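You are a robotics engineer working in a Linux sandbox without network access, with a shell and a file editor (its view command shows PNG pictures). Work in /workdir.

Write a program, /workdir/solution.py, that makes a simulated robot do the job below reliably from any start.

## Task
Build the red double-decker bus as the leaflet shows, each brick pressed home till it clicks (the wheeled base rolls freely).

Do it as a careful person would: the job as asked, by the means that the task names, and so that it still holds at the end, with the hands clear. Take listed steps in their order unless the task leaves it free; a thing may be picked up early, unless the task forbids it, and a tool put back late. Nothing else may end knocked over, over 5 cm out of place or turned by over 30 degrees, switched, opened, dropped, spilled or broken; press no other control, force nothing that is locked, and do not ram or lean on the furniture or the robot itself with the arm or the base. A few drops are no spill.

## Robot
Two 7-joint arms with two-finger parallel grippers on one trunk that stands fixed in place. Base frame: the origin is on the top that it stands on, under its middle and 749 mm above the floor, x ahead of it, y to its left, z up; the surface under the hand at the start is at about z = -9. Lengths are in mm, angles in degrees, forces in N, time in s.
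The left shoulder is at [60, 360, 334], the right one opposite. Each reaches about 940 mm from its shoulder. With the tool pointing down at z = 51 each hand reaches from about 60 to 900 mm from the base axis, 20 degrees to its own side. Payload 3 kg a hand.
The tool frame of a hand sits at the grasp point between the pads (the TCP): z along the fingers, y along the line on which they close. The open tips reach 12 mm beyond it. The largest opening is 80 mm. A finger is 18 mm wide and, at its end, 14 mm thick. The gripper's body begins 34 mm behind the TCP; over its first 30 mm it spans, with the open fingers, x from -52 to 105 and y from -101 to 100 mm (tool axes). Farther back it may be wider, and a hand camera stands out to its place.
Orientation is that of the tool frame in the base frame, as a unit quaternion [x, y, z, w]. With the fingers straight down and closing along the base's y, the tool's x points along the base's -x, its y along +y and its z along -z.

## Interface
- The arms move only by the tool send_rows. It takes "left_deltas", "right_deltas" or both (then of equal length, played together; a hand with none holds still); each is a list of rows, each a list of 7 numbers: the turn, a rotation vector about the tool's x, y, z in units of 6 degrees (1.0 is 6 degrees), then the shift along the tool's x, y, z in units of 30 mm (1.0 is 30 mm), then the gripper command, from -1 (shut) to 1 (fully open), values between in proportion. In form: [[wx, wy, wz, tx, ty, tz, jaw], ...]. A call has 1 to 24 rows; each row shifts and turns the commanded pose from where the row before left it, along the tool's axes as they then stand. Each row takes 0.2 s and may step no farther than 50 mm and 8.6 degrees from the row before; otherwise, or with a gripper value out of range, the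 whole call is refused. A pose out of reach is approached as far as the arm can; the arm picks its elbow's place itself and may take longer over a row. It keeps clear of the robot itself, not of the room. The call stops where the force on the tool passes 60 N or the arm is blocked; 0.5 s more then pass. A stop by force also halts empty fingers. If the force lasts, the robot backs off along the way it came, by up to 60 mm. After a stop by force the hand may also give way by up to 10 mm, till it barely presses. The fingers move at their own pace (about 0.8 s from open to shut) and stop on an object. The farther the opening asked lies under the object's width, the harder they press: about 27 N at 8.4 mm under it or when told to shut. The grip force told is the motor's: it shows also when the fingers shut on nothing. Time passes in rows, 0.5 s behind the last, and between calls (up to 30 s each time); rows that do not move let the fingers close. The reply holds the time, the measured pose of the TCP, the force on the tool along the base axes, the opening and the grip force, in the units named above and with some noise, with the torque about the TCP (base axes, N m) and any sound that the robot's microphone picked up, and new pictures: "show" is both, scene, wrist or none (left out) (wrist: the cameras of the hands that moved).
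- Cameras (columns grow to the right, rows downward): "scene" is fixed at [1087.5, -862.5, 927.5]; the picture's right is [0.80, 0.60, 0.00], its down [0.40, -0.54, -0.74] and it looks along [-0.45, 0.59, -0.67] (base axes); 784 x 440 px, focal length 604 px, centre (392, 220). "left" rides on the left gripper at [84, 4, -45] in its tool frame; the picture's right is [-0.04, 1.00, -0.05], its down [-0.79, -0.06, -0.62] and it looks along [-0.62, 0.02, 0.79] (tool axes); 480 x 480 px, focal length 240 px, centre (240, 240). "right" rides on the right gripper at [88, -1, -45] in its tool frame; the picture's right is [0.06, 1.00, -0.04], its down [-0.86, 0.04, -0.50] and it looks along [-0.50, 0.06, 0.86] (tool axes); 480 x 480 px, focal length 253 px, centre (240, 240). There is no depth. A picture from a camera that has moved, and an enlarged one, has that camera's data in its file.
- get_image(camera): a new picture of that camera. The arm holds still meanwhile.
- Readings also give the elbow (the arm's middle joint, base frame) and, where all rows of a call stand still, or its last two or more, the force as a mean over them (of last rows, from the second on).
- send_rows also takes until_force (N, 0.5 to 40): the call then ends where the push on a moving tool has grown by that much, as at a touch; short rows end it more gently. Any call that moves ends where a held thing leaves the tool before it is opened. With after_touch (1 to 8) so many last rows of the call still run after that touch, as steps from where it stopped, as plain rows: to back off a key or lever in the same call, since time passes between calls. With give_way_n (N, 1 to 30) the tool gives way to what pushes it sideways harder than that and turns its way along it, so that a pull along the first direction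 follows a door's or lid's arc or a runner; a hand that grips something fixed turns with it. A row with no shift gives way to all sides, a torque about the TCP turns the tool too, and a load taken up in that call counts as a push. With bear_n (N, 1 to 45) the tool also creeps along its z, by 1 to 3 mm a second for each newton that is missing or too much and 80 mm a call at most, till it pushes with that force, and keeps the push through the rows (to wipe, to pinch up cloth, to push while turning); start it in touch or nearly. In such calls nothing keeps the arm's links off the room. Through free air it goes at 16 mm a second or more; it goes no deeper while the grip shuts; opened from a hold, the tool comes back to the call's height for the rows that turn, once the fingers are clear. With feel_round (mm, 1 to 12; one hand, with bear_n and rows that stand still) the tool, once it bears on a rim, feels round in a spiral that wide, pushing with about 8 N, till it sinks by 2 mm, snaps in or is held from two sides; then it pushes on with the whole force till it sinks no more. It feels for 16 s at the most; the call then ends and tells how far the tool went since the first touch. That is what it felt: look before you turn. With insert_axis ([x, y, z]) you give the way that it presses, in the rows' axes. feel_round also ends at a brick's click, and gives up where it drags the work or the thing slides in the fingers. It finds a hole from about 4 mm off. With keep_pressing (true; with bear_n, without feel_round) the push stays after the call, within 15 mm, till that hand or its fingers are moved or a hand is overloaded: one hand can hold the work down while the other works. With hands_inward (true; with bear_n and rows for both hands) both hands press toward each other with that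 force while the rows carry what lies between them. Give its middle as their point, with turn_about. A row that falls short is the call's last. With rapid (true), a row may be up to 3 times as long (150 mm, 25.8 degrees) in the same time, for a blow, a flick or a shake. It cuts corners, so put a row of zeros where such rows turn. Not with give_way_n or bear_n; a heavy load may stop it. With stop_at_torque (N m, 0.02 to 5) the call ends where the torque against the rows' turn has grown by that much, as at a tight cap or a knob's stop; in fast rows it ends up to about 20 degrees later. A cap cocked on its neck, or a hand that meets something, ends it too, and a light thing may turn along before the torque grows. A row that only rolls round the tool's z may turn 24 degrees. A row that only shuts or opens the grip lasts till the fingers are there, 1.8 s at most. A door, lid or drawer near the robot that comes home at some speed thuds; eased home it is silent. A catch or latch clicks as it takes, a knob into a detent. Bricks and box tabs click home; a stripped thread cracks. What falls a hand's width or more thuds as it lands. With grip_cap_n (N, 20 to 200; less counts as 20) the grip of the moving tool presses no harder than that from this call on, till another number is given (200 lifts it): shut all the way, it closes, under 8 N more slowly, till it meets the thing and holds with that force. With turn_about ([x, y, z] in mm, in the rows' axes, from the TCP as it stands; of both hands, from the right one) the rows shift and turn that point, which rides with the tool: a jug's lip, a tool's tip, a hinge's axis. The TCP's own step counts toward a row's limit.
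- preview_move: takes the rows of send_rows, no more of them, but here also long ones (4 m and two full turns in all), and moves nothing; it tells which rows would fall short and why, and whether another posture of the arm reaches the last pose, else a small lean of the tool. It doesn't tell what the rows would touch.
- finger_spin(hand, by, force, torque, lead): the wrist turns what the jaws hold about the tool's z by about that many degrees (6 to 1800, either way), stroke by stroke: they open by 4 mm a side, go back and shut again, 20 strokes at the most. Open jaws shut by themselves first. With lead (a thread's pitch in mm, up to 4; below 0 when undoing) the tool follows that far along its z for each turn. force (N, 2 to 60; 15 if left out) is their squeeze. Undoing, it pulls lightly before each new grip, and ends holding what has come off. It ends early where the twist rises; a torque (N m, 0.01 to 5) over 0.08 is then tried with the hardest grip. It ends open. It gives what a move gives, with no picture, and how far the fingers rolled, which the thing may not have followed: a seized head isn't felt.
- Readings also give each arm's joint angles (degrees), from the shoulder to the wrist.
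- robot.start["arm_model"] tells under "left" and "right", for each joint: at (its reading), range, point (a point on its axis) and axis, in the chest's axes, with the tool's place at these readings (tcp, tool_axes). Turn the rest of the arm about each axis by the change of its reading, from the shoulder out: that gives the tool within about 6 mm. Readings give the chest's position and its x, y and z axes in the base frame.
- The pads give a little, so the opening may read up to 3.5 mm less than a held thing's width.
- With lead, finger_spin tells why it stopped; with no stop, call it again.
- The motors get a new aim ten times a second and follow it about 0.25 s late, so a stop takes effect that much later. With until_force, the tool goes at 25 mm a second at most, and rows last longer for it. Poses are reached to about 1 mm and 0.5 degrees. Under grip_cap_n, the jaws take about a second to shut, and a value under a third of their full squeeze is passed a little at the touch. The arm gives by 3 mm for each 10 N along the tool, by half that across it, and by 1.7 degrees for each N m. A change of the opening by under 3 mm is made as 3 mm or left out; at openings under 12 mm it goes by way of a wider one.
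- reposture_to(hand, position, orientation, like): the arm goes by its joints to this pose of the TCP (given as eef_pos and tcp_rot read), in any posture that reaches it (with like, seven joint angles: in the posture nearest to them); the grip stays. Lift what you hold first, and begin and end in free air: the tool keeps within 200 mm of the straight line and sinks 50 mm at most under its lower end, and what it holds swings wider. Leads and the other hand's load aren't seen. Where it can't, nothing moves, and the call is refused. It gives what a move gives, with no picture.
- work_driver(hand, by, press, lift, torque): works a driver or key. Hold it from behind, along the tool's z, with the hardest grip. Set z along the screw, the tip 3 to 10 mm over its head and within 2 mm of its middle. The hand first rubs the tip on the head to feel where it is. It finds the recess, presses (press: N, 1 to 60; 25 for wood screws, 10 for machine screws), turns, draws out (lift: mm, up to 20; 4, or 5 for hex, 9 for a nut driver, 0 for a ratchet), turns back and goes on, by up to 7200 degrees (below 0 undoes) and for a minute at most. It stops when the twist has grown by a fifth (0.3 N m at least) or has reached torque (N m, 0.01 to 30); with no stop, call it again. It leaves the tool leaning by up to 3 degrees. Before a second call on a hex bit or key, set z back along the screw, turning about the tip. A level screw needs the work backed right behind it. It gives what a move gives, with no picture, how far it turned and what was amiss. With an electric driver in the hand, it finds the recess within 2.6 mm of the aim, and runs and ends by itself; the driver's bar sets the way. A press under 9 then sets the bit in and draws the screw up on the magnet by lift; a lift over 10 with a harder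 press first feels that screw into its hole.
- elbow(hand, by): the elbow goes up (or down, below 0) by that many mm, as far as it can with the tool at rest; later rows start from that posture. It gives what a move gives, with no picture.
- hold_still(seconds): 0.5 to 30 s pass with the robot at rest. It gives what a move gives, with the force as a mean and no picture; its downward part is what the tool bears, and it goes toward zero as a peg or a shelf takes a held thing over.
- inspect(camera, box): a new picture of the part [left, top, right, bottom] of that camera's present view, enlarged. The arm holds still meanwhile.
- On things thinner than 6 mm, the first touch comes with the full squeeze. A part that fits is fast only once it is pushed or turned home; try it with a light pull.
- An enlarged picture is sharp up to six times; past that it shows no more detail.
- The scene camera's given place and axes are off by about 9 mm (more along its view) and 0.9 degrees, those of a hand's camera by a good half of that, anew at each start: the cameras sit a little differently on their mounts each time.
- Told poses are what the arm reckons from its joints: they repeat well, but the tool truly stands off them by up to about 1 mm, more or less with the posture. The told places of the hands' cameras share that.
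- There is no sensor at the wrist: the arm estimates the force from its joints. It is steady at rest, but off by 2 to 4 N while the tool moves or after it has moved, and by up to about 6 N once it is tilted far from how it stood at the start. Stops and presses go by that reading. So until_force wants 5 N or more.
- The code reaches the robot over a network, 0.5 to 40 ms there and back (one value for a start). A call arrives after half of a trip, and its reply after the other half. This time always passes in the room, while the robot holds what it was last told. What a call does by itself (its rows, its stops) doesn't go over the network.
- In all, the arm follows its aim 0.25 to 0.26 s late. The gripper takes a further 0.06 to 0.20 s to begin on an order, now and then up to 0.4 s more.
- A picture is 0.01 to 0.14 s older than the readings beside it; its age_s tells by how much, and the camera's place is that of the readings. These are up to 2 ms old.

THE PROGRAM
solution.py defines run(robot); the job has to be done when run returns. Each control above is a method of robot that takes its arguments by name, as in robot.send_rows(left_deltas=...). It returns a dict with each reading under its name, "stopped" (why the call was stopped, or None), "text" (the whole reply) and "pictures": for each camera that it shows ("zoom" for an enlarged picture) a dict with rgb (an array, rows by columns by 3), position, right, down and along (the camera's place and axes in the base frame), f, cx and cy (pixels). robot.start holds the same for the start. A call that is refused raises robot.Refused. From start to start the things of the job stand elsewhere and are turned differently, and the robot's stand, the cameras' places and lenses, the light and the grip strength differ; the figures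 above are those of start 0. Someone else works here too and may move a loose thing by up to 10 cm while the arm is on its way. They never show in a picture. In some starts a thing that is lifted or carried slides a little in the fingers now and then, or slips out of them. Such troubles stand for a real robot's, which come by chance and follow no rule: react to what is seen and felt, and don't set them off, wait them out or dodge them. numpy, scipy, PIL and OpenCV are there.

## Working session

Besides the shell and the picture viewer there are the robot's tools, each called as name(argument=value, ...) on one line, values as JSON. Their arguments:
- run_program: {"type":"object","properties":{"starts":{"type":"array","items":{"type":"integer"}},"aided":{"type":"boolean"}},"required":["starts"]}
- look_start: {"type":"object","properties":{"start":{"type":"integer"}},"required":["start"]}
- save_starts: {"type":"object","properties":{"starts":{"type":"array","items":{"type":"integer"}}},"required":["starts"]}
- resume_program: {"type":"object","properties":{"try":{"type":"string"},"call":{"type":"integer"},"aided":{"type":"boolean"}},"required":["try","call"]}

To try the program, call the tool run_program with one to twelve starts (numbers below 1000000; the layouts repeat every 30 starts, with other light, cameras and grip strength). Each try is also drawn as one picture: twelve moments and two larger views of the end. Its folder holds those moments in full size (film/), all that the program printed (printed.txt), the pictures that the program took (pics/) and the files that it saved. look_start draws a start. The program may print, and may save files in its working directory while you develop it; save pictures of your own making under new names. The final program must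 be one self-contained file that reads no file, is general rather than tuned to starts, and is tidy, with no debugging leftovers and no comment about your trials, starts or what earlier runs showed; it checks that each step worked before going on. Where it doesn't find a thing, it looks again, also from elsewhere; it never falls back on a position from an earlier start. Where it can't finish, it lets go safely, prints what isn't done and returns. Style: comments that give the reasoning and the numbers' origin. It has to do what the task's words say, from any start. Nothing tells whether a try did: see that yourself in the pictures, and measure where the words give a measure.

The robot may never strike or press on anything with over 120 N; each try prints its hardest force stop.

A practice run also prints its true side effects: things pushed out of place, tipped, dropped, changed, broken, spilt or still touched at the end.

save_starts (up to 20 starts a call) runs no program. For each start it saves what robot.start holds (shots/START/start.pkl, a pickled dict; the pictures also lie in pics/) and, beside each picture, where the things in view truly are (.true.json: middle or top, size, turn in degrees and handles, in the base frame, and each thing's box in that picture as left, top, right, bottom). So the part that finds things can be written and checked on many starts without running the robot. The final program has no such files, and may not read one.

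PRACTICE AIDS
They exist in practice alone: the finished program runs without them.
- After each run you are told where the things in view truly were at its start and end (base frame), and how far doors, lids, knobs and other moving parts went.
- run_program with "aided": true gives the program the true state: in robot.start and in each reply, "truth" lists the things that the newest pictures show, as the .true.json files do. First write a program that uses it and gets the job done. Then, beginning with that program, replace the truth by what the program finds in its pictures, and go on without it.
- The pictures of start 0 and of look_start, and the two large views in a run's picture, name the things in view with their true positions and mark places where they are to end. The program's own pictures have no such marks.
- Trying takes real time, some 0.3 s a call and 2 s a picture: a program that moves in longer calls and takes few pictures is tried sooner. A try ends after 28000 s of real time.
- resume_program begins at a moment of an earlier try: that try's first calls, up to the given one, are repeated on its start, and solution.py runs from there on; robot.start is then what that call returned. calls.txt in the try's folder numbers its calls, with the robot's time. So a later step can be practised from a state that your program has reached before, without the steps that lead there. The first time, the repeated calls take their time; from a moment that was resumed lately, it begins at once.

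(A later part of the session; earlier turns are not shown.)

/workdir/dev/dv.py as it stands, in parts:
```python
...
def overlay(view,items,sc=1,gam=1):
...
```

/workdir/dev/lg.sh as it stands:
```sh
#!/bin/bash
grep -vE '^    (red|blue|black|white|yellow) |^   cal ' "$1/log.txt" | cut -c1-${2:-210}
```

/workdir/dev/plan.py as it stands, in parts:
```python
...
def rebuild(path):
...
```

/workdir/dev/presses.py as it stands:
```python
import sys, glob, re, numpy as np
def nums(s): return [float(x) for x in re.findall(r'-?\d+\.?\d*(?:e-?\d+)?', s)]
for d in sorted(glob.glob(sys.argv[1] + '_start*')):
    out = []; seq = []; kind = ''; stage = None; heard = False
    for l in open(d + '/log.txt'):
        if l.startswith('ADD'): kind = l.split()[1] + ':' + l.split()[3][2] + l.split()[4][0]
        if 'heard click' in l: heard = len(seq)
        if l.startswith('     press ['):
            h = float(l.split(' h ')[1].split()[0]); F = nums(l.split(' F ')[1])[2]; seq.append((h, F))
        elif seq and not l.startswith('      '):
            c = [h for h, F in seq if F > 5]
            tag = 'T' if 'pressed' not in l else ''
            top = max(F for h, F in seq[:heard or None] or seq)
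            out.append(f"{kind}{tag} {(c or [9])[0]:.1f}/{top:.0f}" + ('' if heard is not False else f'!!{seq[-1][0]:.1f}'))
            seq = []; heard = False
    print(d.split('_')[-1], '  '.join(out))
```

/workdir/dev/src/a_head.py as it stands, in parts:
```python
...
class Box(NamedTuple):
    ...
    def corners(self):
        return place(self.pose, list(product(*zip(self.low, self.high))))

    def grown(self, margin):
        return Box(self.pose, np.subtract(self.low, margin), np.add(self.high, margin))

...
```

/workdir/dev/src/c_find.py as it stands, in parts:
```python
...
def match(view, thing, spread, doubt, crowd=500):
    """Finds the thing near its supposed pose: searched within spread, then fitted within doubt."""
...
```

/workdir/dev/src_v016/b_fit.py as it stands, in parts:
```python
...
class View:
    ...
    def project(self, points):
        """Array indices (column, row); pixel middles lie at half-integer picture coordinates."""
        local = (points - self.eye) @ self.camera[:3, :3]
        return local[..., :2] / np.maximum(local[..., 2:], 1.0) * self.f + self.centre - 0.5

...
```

run_program(starts=[14,23,24,25], aided=true)

```text
start 14: the program ran to its end; ended at 603 s after 372 calls; force stops 0; side effects: none; picture: runs/022_start14/film.png
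truly, at the start (base frame, mm): black wheeled base middle [330.0, 51.0, 25.0], turned -101.0 degrees; red two-by-four brick middle [520.0, -247.0, 19.0], turned -81.0 degrees; red two-by-four brick middle [413.0, -270.0, 19.0], turned -54.0 degrees; yellow two-by-two brick middle [448.0, -92.0, 19.0], turned -94.0 degrees; black two-by-two brick middle [459.0, -326.0, 19.0], turned 6.0 degrees; light blue two-by-four brick middle [493.0, 230.0, 19.0], turned 44.0 degrees; light blue two-by-four brick middle [344.0, -288.0, 19.0], turned -43.0 degrees; white two-by-three building plate middle [349.0, -187.0, 12.0], turned 85.0 degrees; white two-by-four building plate middle [614.0, -341.0, 12.0], turned 115.0 degrees; white two-by-three building plate middle [537.0, -337.0, 12.0], turned -116.0 degrees; red two-by-four brick middle [367.0, 283.0, 19.0], turned -101.0 degrees; red two-by-four brick middle [631.0, 19.0, 19.0], turned 131.0 degrees; black two-by-two brick middle [579.0, -54.0, 19.0], turned -20.0 degrees; light blue two-by-four brick middle [467.0, -177.0, 19.0], turned 64.0 degrees; red two-by-two brick middle [336.0, -124.0, 19.0], turned -158.0 degrees; light blue two-by-four brick middle [473.0, 74.0, 19.0], turned -8.0 degrees
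truly, at the end (base frame, mm): black wheeled base middle [375.0, 138.0, 25.0], turned -91.0 degrees; red two-by-four brick middle [520.0, -247.0, 19.0], turned -81.0 degrees; red two-by-four brick middle [413.0, -270.0, 19.0], turned -54.0 degrees; yellow two-by-two brick middle [377.0, 202.0, 51.0], turned -92.0 degrees; black two-by-two brick middle [459.0, -326.0, 19.0], turned 6.0 degrees; light blue two-by-four brick middle [375.0, 122.0, 70.0], turned 89.0 degrees; light blue two-by-four brick middle [341.0, -279.0, 19.0], turned -61.0 degrees; white two-by-three building plate middle [325.0, 117.0, 12.0], turned 78.0 degrees; white two-by-four building plate middle [614.0, -341.0, 12.0], turned 115.0 degrees; white two-by-three building plate middle [369.0, 132.0, 87.0], turned -75.0 degrees; red two-by-four brick middle [374.0, 90.0, 51.0], turned -91.0 degrees; red two-by-four brick middle [376.0, 154.0, 51.0], turned 89.0 degrees; black two-by-two brick middle [374.0, 74.0, 70.0], turned -1.0 degrees; light blue two-by-four brick middle [431.0, -184.0, 19.0], turned 14.0 degrees; red two-by-two brick middle [347.0, -129.0, 23.0], turned 175.0 degrees; light blue two-by-four brick middle [494.0, 76.0, 19.0], turned -1.0 degrees

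start 23: the program ran to its end; ended at 613 s after 392 calls; force stops 1, the hardest at 60 N; side effects: none; picture: runs/022_start23/film.png
truly, at the start (base frame, mm): black wheeled base middle [475.0, 74.0, 22.0], turned -86.0 degrees; red two-by-four brick middle [696.0, 33.0, 15.0], turned -20.0 degrees; red two-by-four brick middle [644.0, -396.0, 11.0], turned 54.0 degrees; yellow two-by-two brick middle [336.0, -297.0, 15.0], turned -17.0 degrees; black two-by-two brick middle [413.0, -246.0, 15.0], turned -80.0 degrees; light blue two-by-four brick middle [551.0, -148.0, 15.0], turned 164.0 degrees; light blue two-by-four brick middle [671.0, -142.0, 15.0], turned -136.0 degrees; white two-by-three building plate middle [378.0, -125.0, 9.0], turned -130.0 degrees; white two-by-four building plate middle [570.0, -347.0, 9.0], turned 54.0 degrees; white two-by-three building plate middle [616.0, -259.0, 9.0], turned 75.0 degrees; red two-by-four brick middle [734.0, 226.0, 15.0], turned -105.0 degrees; red two-by-four brick middle [485.0, -328.0, 15.0], turned -146.0 degrees; black two-by-two brick middle [542.0, 1.0, 15.0], turned -43.0 degrees; light blue two-by-four brick middle [567.0, 302.0, 15.0], turned -15.0 degrees; red two-by-two brick middle [422.0, 171.0, 15.0], turned 165.0 degrees; light blue two-by-four brick middle [483.0, 251.0, 15.0], turned -50.0 degrees
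truly, at the end (base frame, mm): black wheeled base middle [480.0, 29.0, 22.0], turned -130.0 degrees; red two-by-four brick middle [449.0, -8.0, 47.0], turned -130.0 degrees; red two-by-four brick middle [490.0, 41.0, 47.0], turned 50.0 degrees; yellow two-by-two brick middle [521.0, 78.0, 47.0], turned 140.0 degrees; black two-by-two brick middle [408.0, -238.0, 19.0], turned 147.0 degrees; light blue two-by-four brick middle [404.0, 87.0, 15.0], turned 58.0 degrees; light blue two-by-four brick middle [574.0, -58.0, 23.0], turned -126.0 degrees; white two-by-three building plate middle [374.0, -143.0, 9.0], turned -131.0 degrees; white two-by-four building plate middle [570.0, -347.0, 9.0], turned 54.0 degrees; white two-by-three building plate middle [627.0, -291.0, 9.0], turned 80.0 degrees; red two-by-four brick middle [702.0, 201.0, 15.0], turned -106.0 degrees; red two-by-four brick middle [514.0, 54.0, 78.0], turned -124.0 degrees; black two-by-two brick middle [438.0, -20.0, 67.0], turned 50.0 degrees; light blue two-by-four brick middle [567.0, 302.0, 15.0], turned -15.0 degrees; red two-by-two brick middle [422.0, 171.0, 15.0], turned 165.0 degrees; light blue two-by-four brick middle [469.0, 17.0, 67.0], turned -130.0 degrees

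start 24: the program ran to its end; ended at 689 s after 414 calls; force stops 0; side effects: none; picture: runs/022_start24/film.png
truly, at the start (base frame, mm): black wheeled base middle [426.0, 170.0, 23.0], turned -105.0 degrees; red two-by-four brick middle [635.0, -321.0, 13.0], turned -88.0 degrees; red two-by-four brick middle [483.0, -357.0, 16.0], turned 172.0 degrees; yellow two-by-two brick middle [515.0, -133.0, 16.0], turned 70.0 degrees; black two-by-two brick middle [451.0, -181.0, 16.0], turned 68.0 degrees; light blue two-by-four brick middle [538.0, 339.0, 16.0], turned 103.0 degrees; light blue two-by-four brick middle [347.0, -322.0, 16.0], turned 172.0 degrees; white two-by-three building plate middle [355.0, -136.0, 10.0], turned -2.0 degrees; white two-by-four building plate middle [551.0, -356.0, 10.0], turned -93.0 degrees; white two-by-three building plate middle [636.0, -226.0, 10.0], turned -38.0 degrees; red two-by-four brick middle [604.0, -131.0, 16.0], turned -120.0 degrees; red two-by-four brick middle [665.0, 117.0, 16.0], turned -145.0 degrees; black two-by-two brick middle [405.0, 21.0, 16.0], turned 175.0 degrees; light blue two-by-four brick middle [306.0, -255.0, 16.0], turned 60.0 degrees; red two-by-two brick middle [469.0, -38.0, 16.0], turned -156.0 degrees; light blue two-by-four brick middle [723.0, 261.0, 16.0], turned 81.0 degrees
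truly, at the end (base frame, mm): black wheeled base middle [445.0, 160.0, 23.0], turned -102.0 degrees; red two-by-four brick middle [445.0, 200.0, 91.0], turned -92.0 degrees; red two-by-four brick middle [549.0, -338.0, 16.0], turned -117.0 degrees; black two-by-two brick middle [450.0, -181.0, 16.0], turned 68.0 degrees; light blue two-by-four brick middle [442.0, 145.0, 67.0], turned 78.0 degrees; light blue two-by-four brick middle [398.0, -235.0, 16.0], turned 123.0 degrees; white two-by-three building plate middle [428.0, 125.0, 84.0], turned 111.0 degrees; white two-by-four building plate middle [493.0, -286.0, 10.0], turned -27.0 degrees; white two-by-three building plate middle [491.0, -309.0, 17.0], turned -49.0 degrees; red two-by-four brick middle [435.0, 113.0, 48.0], turned -102.0 degrees; red two-by-four brick middle [448.0, 176.0, 48.0], turned -102.0 degrees; black two-by-two brick middle [432.0, 98.0, 67.0], turned 168.0 degrees; light blue two-by-four brick middle [306.0, -255.0, 16.0], turned 60.0 degrees; red two-by-two brick middle [420.0, -70.0, 16.0], turned 34.0 degrees; light blue two-by-four brick middle [455.0, 207.0, 68.0], turned -102.0 degrees; red two-by-five building plate middle [570.0, -31.0, 10.0], turned -122.0 degrees

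start 25: the program did not end by itself; ended at 18398 s after 14089 calls; force stops 0; side effects: none; picture: runs/022_start25/film.png
truly, at the start (base frame, mm): black wheeled base middle [478.0, 28.0, 25.0], turned 104.0 degrees; red two-by-four brick middle [394.0, 69.0, 18.0], turned 116.0 degrees; red two-by-four brick middle [458.0, -351.0, 18.0], turned 53.0 degrees; yellow two-by-two brick middle [619.0, -24.0, 18.0], turned -50.0 degrees; black two-by-two brick middle [720.0, -126.0, 18.0], turned 113.0 degrees; light blue two-by-four brick middle [551.0, 110.0, 18.0], turned 10.0 degrees; light blue two-by-four brick middle [561.0, 257.0, 18.0], turned 159.0 degrees; white two-by-three building plate middle [629.0, -353.0, 12.0], turned 29.0 degrees; white two-by-four building plate middle [470.0, -234.0, 12.0], turned -99.0 degrees; white two-by-three building plate middle [757.0, -252.0, 12.0], turned -22.0 degrees; red two-by-four brick middle [654.0, -134.0, 18.0], turned -64.0 degrees; red two-by-four brick middle [525.0, -171.0, 18.0], turned -17.0 degrees; black two-by-two brick middle [426.0, -25.0, 18.0], turned -135.0 degrees; light blue two-by-four brick middle [558.0, -262.0, 18.0], turned 76.0 degrees; red two-by-two brick middle [503.0, -380.0, 18.0], turned -105.0 degrees; light blue two-by-four brick middle [463.0, 188.0, 18.0], turned -35.0 degrees
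truly, at the end (base frame, mm): black wheeled base middle [478.0, 28.0, 25.0], turned 104.0 degrees; red two-by-four brick middle [394.0, 69.0, 18.0], turned 116.0 degrees; red two-by-four brick middle [458.0, -351.0, 18.0], turned 53.0 degrees; yellow two-by-two brick middle [619.0, -24.0, 18.0], turned -50.0 degrees; black two-by-two brick middle [720.0, -126.0, 18.0], turned 113.0 degrees; light blue two-by-four brick middle [551.0, 110.0, 18.0], turned 10.0 degrees; light blue two-by-four brick middle [561.0, 257.0, 18.0], turned 159.0 degrees; white two-by-three building plate middle [629.0, -353.0, 12.0], turned 29.0 degrees; white two-by-four building plate middle [470.0, -234.0, 12.0], turned -99.0 degrees; white two-by-three building plate middle [757.0, -252.0, 12.0], turned -22.0 degrees; red two-by-four brick middle [654.0, -134.0, 18.0], turned -64.0 degrees; red two-by-four brick middle [525.0, -171.0, 18.0], turned -17.0 degrees; black two-by-two brick middle [426.0, -25.0, 18.0], turned -135.0 degrees; light blue two-by-four brick middle [558.0, -262.0, 18.0], turned 76.0 degrees; red two-by-two brick middle [503.0, -380.0, 18.0], turned -105.0 degrees; light blue two-by-four brick middle [463.0, 188.0, 18.0], turned -35.0 degrees
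```

```bash
cd /workdir/dev; grep SETBACK ../runs/022_start25/log.txt | sort | uniq -c | sort -rn | head -5; head -60 ../runs/022_start25/log.txt | cut -c1-150 | grep -v straighten | tail -42; du -sh ../runs/022_start25; df -h /workdir | tail -1
```

```text
     45 SETBACK not to be seen: yellow 2x2 brick, blue 2x4 brick, blue 2x4 brick, blue 2x4 brick, blue 2x4 brick
     31 SETBACK not to be seen: red 2x4 brick, red 2x4 brick, red 2x4 brick, red 2x4 brick, blue 2x4 brick, blue 2x4 brick, blue 2x4 brick, blue 2x4 brick
     20 SETBACK not to be seen: red 2x4 brick, red 2x4 brick, red 2x4 brick, blue 2x4 brick, blue 2x4 brick, blue 2x4 brick, blue 2x4 brick
     18 SETBACK not to be seen: red 2x4 brick, yellow 2x2 brick, blue 2x4 brick, blue 2x4 brick, blue 2x4 brick, blue 2x4 brick
     10 SETBACK not to be seen: red 2x4 brick, red 2x4 brick, yellow 2x2 brick, blue 2x4 brick, blue 2x4 brick, blue 2x4 brick, blue 2x4 brick
    red 2x5 plate [651.6  64.    0.2] 147 tilt 2 (array([ 0.72, -0.27]), [0.72, 0.53], [196, 442])
    red 2x4 brick [ 537.6 -164.5   -0.9] 163 tilt 3 (array([ 0.66, -0.22]), [0.75, 0.13], [231, 264])
    black 2x2 brick [ 722.3 -124.7   -0. ] 113 tilt 1 (array([-0.12, -0.21]), [0.83, 0.59], [297])
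    black 2x10 base [492.7  30.9  -1.6] 104 tilt 2 (array([-0.12, -0.21]), [0.71, 0.2], [294, 501])
    black 2x2 brick [440.1 -20.9  -0.6] 46 tilt 1 (array([-0.12, -0.22]), [0.67, 0.13], [135])
   cal left blue 2x4 brick 0.94 [-0. -0. -0.  0. -0. -0.] 0.0 [553.19 110.41   3.75]
   cal left blue 2x4 brick 0.86 [-0.98  0.19  0.16  0.12 -0.1  -0.06] 0.25 [551.71 110.04   3.45]
   cal left blue 2x4 brick 0.98 [-0.74  2.36 -3.01  0.09 -0.18 -0.08] 0.6 [551.6  110.06   7.35]
   cal left blue 2x4 brick 0.95 [-0.53  2.56 -2.36  0.25 -0.18 -0.  ] 0.66 [551.68 110.31   6.61]
   cal right white 2x4 plate 0.82 [-0.  0.  0.  0.  0. -0.] 0.0 [ 565.42 -246.41    9.49]
   cal right white 2x4 plate 0.82 [ -5.12 -12.15  -8.66   0.43   0.13   0.2 ] 2.43 [ 558.95 -262.51    9.17]
   cal right white 2x4 plate 0.92 [ -4.77  -6.32 -17.24   0.32   0.     0.26] 3.45 [ 558.91 -262.53   19.78]
   cal right white 2x4 plate 0.8 [ -4.78  -6.31 -17.48   0.31   0.03   0.23] 3.5 [ 558.79 -262.46   20.01]
mat [558.17 -29.65  20.01] 9.59 [165.21 339.76   0.  ] 0.67 board [325.65  42.75  11.01] 17.39 0.81
    white 2x4 plate [ 559.4 -262.1   20.2] 76 tilt 2 (array([-0.41, -0.36]), [0.91, 0.76], [401, 650])
    red 2x5 plate [399.   61.6  20. ] 115 tilt 0 (array([ 0.41, -0.21]), [0.64, 0.58], [249, 394])
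    red 2x4 brick [ 461.3 -346.7   19.3] 53 tilt 4 (array([ 0.84, -0.19]), [0.77, 0.56], [384, 447])
    white 2x4 plate [552.5 110.8  19.9] 10 tilt 1 (array([-0.39, -0.34]), [0.79, 0.8], [476, 575])
    red 2x2 brick [ 503.7 -380.4    7.5] 75 tilt 1 (array([ 0.8 , -0.21]), [0.88, 0.8], [410])
    red 2x5 plate [ 650.9 -125.7   20. ] 117 tilt 1 (array([ 0.51, -0.23]), [0.54, 0.62], [280, 371])
    white 2x3 plate [ 629.7 -352.6    9.4] 29 tilt 0 (array([-0.13, -0.18]), [0.88, 0.8], [316, 509])
    yellow 2x2 brick [615.7 -18.4  19.8] 130 tilt 4 (array([0.12, 0.31]), [0.76, 0.7], [321])
    white 2x4 plate [463.  189.4  19.5] 145 tilt 2 (array([-0.38, -0.33]), [0.77, 0.73], [458, 544])
    white 2x4 plate [562.9 257.3  20.1] 159 tilt 0 (array([-0.38, -0.33]), [0.7, 0.73], [428, 476])
    red 2x4 brick [ 522.6 -163.5   19.3] 162 tilt 4 (array([ 0.69, -0.24]), [0.7, 0.62], [404, 444])
    white 2x4 plate [ 471.9 -232.3   19.4] 81 tilt 8 (array([-0.12, -0.19]), [0.77, 0.42], [208, 325])
    white 2x3 plate [ 756.7 -251.9   10.5] 158 tilt 1 (array([-0.14, -0.18]), [0.83, 0.77], [149, 476])
    red 2x5 plate [459.4 297.7   7.2] 95 tilt 0 (array([ 0.91, -0.33]), [0.81, 0.78], [390, 583])
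    red 2x5 plate [645.1  63.1  19.2] 148 tilt 4 (array([ 0.73, -0.27]), [0.7, 0.68], [126, 556])
    black 2x2 brick [ 713.7 -118.4   19.8] 23 tilt 2 (array([-0.12, -0.2 ]), [0.68, 0.19], [138])
    black 2x10 base [481.   21.4  18.4] 104 tilt 3 (array([-0.14, -0.22]), [0.65, 0.52], [462, 664])
    black 2x2 brick [426.8 -21.2  19.6] 135 tilt 2 (array([-0.14, -0.22]), [0.56, 0.5], [155])
mat [558.5  -29.13  20.01] 9.72 [165.23 339.79   0.  ] 0.69 board [325.71  43.02  11.01] 17.42 0.82
    white 2x4 plate [ 559.2 -262.1   19.7] 76 tilt 2 (array([-0.42, -0.37]), [0.89, 0.74], [441, 629])
    white 2x4 plate [463.  189.3  19.7] 145 tilt 2 (array([-0.39, -0.33]), [0.76, 0.78], [505, 564])
    red 2x4 brick [398.5  63.1  18.8] 116 tilt 2 (array([ 0.46, -0.23]), [0.61, 0.73], [390, 425])
    red 2x5 plate [ 650.9 -125.5   20.1] 117 tilt 1 (array([ 0.62, -0.22]), [0.56, 0.63], [280, 393])
    red 2x4 brick [ 458.6 -351.     7. ] 52 tilt 0 (array([ 0.84, -0.22]), [0.87, 0.78], [367, 675])
    white 2x4 plate [551.6 111.1  19.6] 10 tilt 1 (array([-0.39, -0.34]), [0.76, 0.84], [531, 602])
    white 2x4 plate [ 471.9 -231.8   19.4] 81 tilt 6 (array([-0.11, -0.19]), [0.81, 0.74], [278, 570])
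    red 2x4 brick [ 523.  -162.9   19.4] 162 tilt 4 (array([ 0.76, -0.25]), [0.7, 0.67], [361, 453])
    black 2x2 brick [616.4 -26.7  19.8] 41 tilt 4 (array([0.1, 0.2]), [0.7, 0.25], [148])
7.3G	../runs/022_start25
/dev/vda        252G   12G   70G  15% /
```

```bash
cd /workdir/dev; rm -rf ../runs/022_start25/pics ../runs/022_start25/survey[0-9][0-9]*.pkl; cat > tints.py <<'EOF'
import glob, re, numpy as np, collections
S = collections.defaultdict(list); cal = []
for f in sorted(glob.glob('../runs/0[12][0-9]_start*/log.txt')):
    if '022_start25' in f: continue
    n = 0; R = collections.defaultdict(list); prev = None
    for l in open(f):
        n += l.startswith('mat ')
        m = re.match(r'    (\w+) 2x(\d+) \w+ .*array\(\[(.*?),(.*?)\]\)', l)
        if m and n >= 2: R[m[1]].append((float(m[3]), float(m[4])))
        if l.startswith('   cal '): prev = (prev or []) + [l]
        if prev and len(prev) == 4:
            x = [float(v) for v in re.findall(r'-?\d+\.\d*', prev[-1])]; cal.append(x[1:8] + [min(float(re.findall(r'-?\d+\.\d*', p)[0]) for p in prev)]); prev = None
        if l.startswith('SETBACK'): prev = None
    for k, v in R.items(): S[k] += v
for k, v in S.items():
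    v = np.array(v); print(k, len(v), 'red', np.percentile(v[:, 0], [0, 1, 10, 50, 90, 99, 100]).round(2), 'yel', np.percentile(v[:, 1], [0, 1, 10, 50, 90, 99, 100]).round(2))
cal = np.array(cal); print(len(cal), np.percentile(abs(cal), [0, 10, 50, 90, 95], axis=0).round(2))
EOF
python tints.py; for s in 14 23 24; do grep -E "DROP|MISSING|SETBACK|free|stopped.*limit" ../runs/022_start$s/log.txt | cut -c1-150; done; python presses.py ../runs/022 2>&1 | head -3
```

```text
red 708 red [0.47 0.51 0.61 0.79 0.91 1.12 1.3 ] yel [-0.56 -0.47 -0.42 -0.25 -0.02  0.08  0.24]
blue 400 red [-0.69 -0.64 -0.59 -0.48 -0.42 -0.17 -0.09] yel [-0.5  -0.49 -0.46 -0.35 -0.28 -0.23 -0.08]
white 286 red [-0.46 -0.43 -0.19 -0.15 -0.12 -0.09 -0.09] yel [-0.4  -0.37 -0.24 -0.18 -0.12 -0.09 -0.08]
yellow 86 red [0.02 0.05 0.09 0.16 0.21 0.22 0.25] yel [0.32 0.32 0.38 0.54 0.86 0.92 0.92]
black 272 red [-0.48 -0.41 -0.19 -0.16 -0.12 -0.09 -0.09] yel [-0.42 -0.4  -0.26 -0.2  -0.16 -0.11 -0.09]
79 [[1.000e-02 6.000e-02 4.000e-02 0.000e+00 0.000e+00 0.000e+00 5.000e-01
  6.100e-01]
 [6.600e-01 3.500e-01 5.400e-01 4.000e-02 5.000e-02 4.000e-02 7.700e-01
  8.100e-01]
 [2.130e+00 2.270e+00 4.470e+00 2.200e-01 2.400e-01 1.600e-01 1.230e+00
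  8.600e-01]
 [6.620e+00 5.850e+00 1.057e+01 5.700e-01 5.000e-01 4.500e-01 2.350e+00
  9.200e-01]
 [8.550e+00 6.740e+00 1.321e+01 8.600e-01 5.400e-01 5.600e-01 2.740e+00
  9.200e-01]]
SETBACK the white 2x3 plate isn't where it was
SETBACK the black 2x10 base isn't to be seen in the fingers
DROP white 2x3 plate [373.08  51.6  115.77] 0.42
DROP white 2x3 plate [368.99 131.32 116.3 ] 0.27
DROP blue 2x4 brick [ 340.03 -278.9   134.59] 0.15
DROP red 2x2 brick [ 342.99 -130.14  146.03] 56.84
DROP red 2x5 plate [483.04 330.04 140.09] 46.94
DROP red 2x5 plate [500.97  72.82  80.55] 0.08
DROP blue 2x4 brick [ 459.82 -176.92  145.5 ] 54.43
MISSING 4 ['white 2x3 plate', 'white 2x3 plate', 'red 2x2 brick']
MISSING 5 ['white 2x3 plate', 'white 2x3 plate', 'red 2x2 brick']
   free? 0.49 [-2.9  -0.81 -6.85 -0.74  4.26  1.03]
SETBACK the red 2x4 brick isn't where it was
      stopped 384.1 stopped in row 1 (left hand): the force on the tool passed its limit at 60 N (the readings are from after the  [470.   17.4  73.9]
DROP blue 2x4 brick [449.36   3.74 118.49] 0.25
DROP red 2x4 brick [512.33  54.72 118.35] 0.44
DROP black 2x2 brick [ 411.15 -251.88  141.7 ] 67.48
DROP blue 2x4 brick [583.   -60.07  82.43] 0.05
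DROP white 2x3 plate [ 388.67 -126.4   136.9 ] 51.72
DROP red 2x4 brick [707.97 224.9  142.63] 45.1
DROP red 2x5 plate [586.09 216.35 135.85] 38.45
DROP white 2x3 plate [ 620.13 -258.88  137.08] 56.28
MISSING 3 ['blue 2x4 brick', 'red 2x4 brick', 'black 2x2 brick', 'red 2x5 plate', 'red 2x5 plate']
MISSING 4 ['blue 2x4 brick', 'red 2x4 brick', 'black 2x2 brick', 'red 2x5 plate', 'red 2x5 plate']
SETBACK the left camera's views of the red 2x4 brick disagree
   free? 0.45 [-1.37  1.25 -5.38  0.29  2.6  -0.8 ]
DROP white 2x3 plate [432.6  121.89 112.7 ] 0.33
DROP red 2x4 brick [444.9  201.12 118.85] 0.22
DROP red 2x4 brick [ 561.18 -314.48  142.78] 48.77
DROP white 2x3 plate [ 500.58 -295.47   77.88] 0.37
DROP blue 2x4 brick [ 397.1  -235.8   132.97] 0.26
DROP red 2x2 brick [467.74 -37.83 142.79] 35.8
DROP red 2x5 plate [577.52 -15.24 137.13] 46.97
MISSING 2 ['white 2x3 plate', 'white 2x3 plate', 'red 2x4 brick', 'red 2x2 brick']
MISSING 3 ['white 2x3 plate', 'white 2x3 plate', 'red 2x4 brick']
start14 1:4b 2.8/13  2:4b 2.8/16  3:2b 2.2/7  4:2b 2.0/7  5:4b 2.8/14
start23 1:4b 4.1/13!!4.1  1:4b 3.2/23  2:4b 3.4/27  3:2b 3.3/11  4:2b 3.4/13  5:4b 3.5/30!!0.1  5:4bT -0.2/9
start24 1:4b 3.3/17  2:4b 4.7/15!!4.5  2:4b 3.4/16  3:2b 3.0/8  4:2b 3.0/7  5:4b 3.5/16  6:4b 3.1/18
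```

```bash
cd /workdir/dev; python - <<'EOF'
import glob, re
for f in sorted(glob.glob('../runs/0[12][0-9]_start*/log.txt')):
    if '022_start25' in f: continue
    n = 0
    for l in open(f):
        n += l.startswith('mat ')
        m = re.match(r'    (\w+) 2x(\d+) \w+ .*array\(\[(.*?),(.*?)\]\)', l)
        if m and n >= 2 and (m[1]=='blue' and float(m[3])>-0.36 or m[1] in ('white','black') and float(m[3])<-0.23): print(f[8:-8], n, l.strip()[:120])
EOF
cat > vs.py <<'EOF'
from plan import *
ims=[]
for p in sys.argv[1:]:
    b=rebuild(p);t=b.table
    for w,v in b.views:
        im=overlay(v,[(x.shape,x.pose) for x in t.parts+[t.bus]])
        px=v.project(t.mat.grown([45,45,0]).corners());lo=np.clip(px.min(0),0,1920).astype(int);hi=np.clip(px.max(0),0,1920).astype(int)
        ims.append(cv2.resize(im[max(0,hi[1]-1000):hi[1]],(1920,1000)))
cv2.imwrite('v.png',cv2.resize(np.vstack(ims),None,fx=.62,fy=.62,interpolation=cv2.INTER_AREA)[...,::-1])
EOF
python vs.py ../runs/022_start23/survey3.pkl; ./lg.sh ../runs/022_start14 150 | grep -v straighten | grep -B5 -A8 "base isn't to be seen in the fingers"; ./lg.sh ../runs/022_start23 110 | awk '/^ADD 5/{f=1} f' | sed -n '6,30p'
```

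```text
014_start1 3 black 2x2 brick [417.  130.9   8.3] 9 tilt 9 (array([-0.47, -0.42]), [0.54, 0.1], [70])
014_start1 3 blue 2x4 brick [441.8  86.    8.4] 97 tilt 5 (array([-0.17, -0.25]), [0.66, 0.48], [292])
014_start1 3 blue 2x4 brick [430.6 187.    8.6] 96 tilt 3 (array([-0.2 , -0.26]), [0.59, 0.46], [93, 242])
014_start1 4 white 2x3 plate [421.9 127.8   8.4] 8 tilt 17 (array([-0.46, -0.4 ]), [0.54, 0.11], [99])
014_start1 4 blue 2x4 brick [440.8  85.4   8.5] 97 tilt 5 (array([-0.17, -0.25]), [0.65, 0.45], [169, 278])
014_start1 4 blue 2x4 brick [428.1 182.9   8.1] 97 tilt 8 (array([-0.2 , -0.27]), [0.52, 0.18], [109, 124])
014_start1 5 black 2x2 brick [419.  143.    8.1] 9 tilt 10 (array([-0.48, -0.41]), [0.57, 0.09], [86])
014_start1 5 black 2x2 brick [458.1 149.2   8. ] 10 tilt 8 (array([-0.46, -0.4 ]), [0.54, 0.15], [71])
014_start1 5 blue 2x4 brick [441.4  88.    8.1] 96 tilt 5 (array([-0.17, -0.25]), [0.54, 0.48], [155, 216])
014_start1 7 white 2x3 plate [422.8 129.1   8.6] 8 tilt 16 (array([-0.44, -0.4 ]), [0.53, 0.16], [96])
014_start1 7 blue 2x4 brick [428.1 183.    8.4] 97 tilt 10 (array([-0.2 , -0.26]), [0.54, 0.31], [103, 119])
014_start1 7 blue 2x4 brick [441.3  84.6   8.2] 97 tilt 7 (array([-0.17, -0.25]), [0.69, 0.42], [164, 273])
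016_start13 2 blue 2x4 brick [294.4 110.6   2.3] -167 tilt 68 (array([-0.09, -0.08]), [0.32, 0.57], [62])
016_start5 2 blue 2x4 brick [666.  -53.4  -0.7] 90 tilt 1 (array([-0.09, -0.18]), [0.77, 0.67], [522, 532])
016_start5 2 black 2x2 brick [ 590.3 -224.1    0.2] 69 tilt 1 (array([-0.39, -0.42]), [0.72, 0.7], [297, 309])
016_start5 2 black 2x2 brick [ 578.4 -254.2    0.2] 69 tilt 1 (array([-0.38, -0.4 ]), [0.6, 0.08], [103])
019_start6 2 white 2x4 plate [420.  -94.9   5.8] 150 tilt 4 (array([-0.43, -0.37]), [0.57, 0.67], [266, 354])
019_start6 2 white 2x4 plate [ 542.3 -176.7    5.5] 94 tilt 3 (array([-0.43, -0.37]), [0.57, 0.7], [353, 376])
019_start6 2 blue 2x4 brick [ 517.  -258.9    4.9] 73 tilt 5 (array([-0.16, -0.19]), [0.76, 0.32], [271, 292])
MOVE BUS [328.99  51.68   4.89] [373.61  91.2    6.67] 89.14
   examine left black 2x10 base mark 0.71 change [-0.44 -1.2   0.62 -0.26  0.16  0.02] z -0.24 tilt 0.06
   hover left yaw 180 lean 13.0 open 40.6 cost -4.0 mark 0.75 [-0.3   0.23  0.3  -0.1   0.05 -0.  ]
   shut short 0.21 z 34.39 err [-0.07 -0.14  0.21] 31.9 28.3 [-1.4  0.5  0.3] 174.7
   load mark 0.33 [-1.03  0.05 -2.32 -0.58 -0.11  0.03] sd [0.1  0.05 0.1  0.33 0.09 0.05]
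SETBACK the black 2x10 base isn't to be seen in the fingers
   put black 2x10 base [324.97  51.2    5.51] 79.14 tipped 0.0 lean 13.04 short 0.6 [-1.6  0.4  4.7] [ 46.4  19.    1.4 144.9  16.1  27.4 -68.2]
mat [470.57   9.51   5.51] -0.88 [170.24 350.52   0.  ] 0.74 board [274.1   29.05  -3.49] -0.24 0.88
MOVE BUS [330.26  51.24   5.19] [373.61  91.2    6.67] 89.14
   examine left black 2x10 base mark 0.71 change [-0.97 -1.2   0.26 -0.48  0.38  0.01] z -0.06 tilt 0.42
   hover left yaw 180 lean 6.5 open 40.6 cost -4.12 mark 0.74 [ 0.64  0.31  0.43 -0.17  0.   -0.07]
   shut short -0.46 z 33.76 err [-0.93  0.14 -0.66] 31.3 27.9 [0.3 0.6 1. ] 225.2
   load mark 0.74 [-0.53 -3.01 -0.19 -6.79 -0.05  0.09] sd [0.09 0.03 0.07 0.18 0.06 0.04]
   put black 2x10 base [373.68  91.23   5.44] 89.29 tipped 0.0 lean 6.81 short -0.29 [-1.5  0.6 -0.7] [ 39.2  17.5   0.4 149.6  12.1  18.6 -62.9]
   load mark 0.86 [-0.07 -0.17  0.28 -0.1   0.1  -0.04] sd [0.13 0.02 0.05 0.09 0.05 0.07]
   bus mark 0.85 [ 0.5  -0.19 -0.55  0.13  0.11  0.17] sd [0.06 0.08 0.12 0.18 0.14 0.07] [ 18.  21.  21. 130.
     stage [ 0.34  0.13 -5.7   0.14  0.14  0.1 ] away 1.0
     stage [ 0.25  0.34 -5.9   0.14  0.14  0.1 ] away 1.0
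     stage [ 0.04 -0.53 -6.    0.14  0.14  0.1 ] away 1.0
     stage [-0.1   0.24 -5.5   0.03 -0.16 -0.15] away 1.0
     press [ 0.24 -0.12  3.7 ] h 3.7 F [-0.2  0.   1.9] lead [-0.21  0.08 -0.6 ] [ 0.06 -0.1   0.03]
     press [ 0.24 -0.22  3.5 ] h 3.5 F [-2.4  1.9  8.6] lead [-0.42  0.28 -2.8 ] [ 0.05 -0.01  0.01]
     press [0.34 0.18 3.4 ] h 3.4 F [ 0.3 -0.1 11. ] lead [-1.55  0.75 -5.1 ] [ 0.   -0.07  0.  ]
     press [ 0.14 -0.22  3.3 ] h 3.3 F [-1.5  1.3 16. ] lead [-2.14  1.46 -7.4 ] [ 0.04 -0.02  0.03]
     press [ 0.24 -0.02  3.2 ] h 3.2 F [-0.6  0.1 19.8] lead [-3.08  2.05 -9.7 ] [-0.02  0.03 -0.01]
     press [-0.16 -0.02  3.2 ] h 3.2 F [ 1.4 -2.1 25. ] lead [ -3.5    2.55 -12.1 ] [ 0.11  0.11 -0.01]
     press [-0.26 -0.12  3.  ] h 3.0 F [ 0.  -0.9 29.7] lead [ -3.65   2.88 -14.3 ] [0.13 0.11 0.01]
      stopped 384.1 stopped in row 1 (left hand): the force on the tool passed its limit at 60 N (the readings
     press [-0.36 -0.02  0.1 ] h 0.1 F [-0.9 -0.8  1.3] lead [ -3.89   3.23 -13.8 ] [-0.16 -0.08  0.08]
   pressed 0 0 click False True [-0.25 -0.26 -0.1  -0.79 -0.04 -0.15] [-1.1 -1.9  2.4]
   examine left black 2x10 base mark 0.8 change [ 0.18  0.32  0.2  -0.36  0.02  0.26] z 0.36 tilt 0.35
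   marks 0.85 0.78
   CHECK False [-0.1   0.34  0.52 -0.46  0.14 -0.19]
     press [-0.18 -0.11  1.15] h 1.15 F [ 0.1  0.  -0.6] lead [ 0.17  0.11 -0.1 ] [0.07 0.08 0.09]
     press [-0.28 -0.51 -0.15] h -0.15 F [-0.2  0.6  2.8] lead [ 0.42  0.6  -1.2 ] [ 0.07  0.13 -0.01]
     press [ 0.12  0.39 -0.25] h -0.25 F [-1.8  2.   8.6] lead [ 0.23  0.18 -3.5 ] [-0.11  0.11 -0.04]
      heard click 398.5
     press [ 0.12 -0.01 -0.45] h -0.45 F [-2.   2.2 12.7] lead [-0.64  0.97 -5.7 ] [-0.05  0.17  0.  ]
   examine left black 2x10 base mark 0.8 change [-0.14 -0.19 -0.19  0.22 -0.   -0.02] z 0.17 tilt 0.14
```

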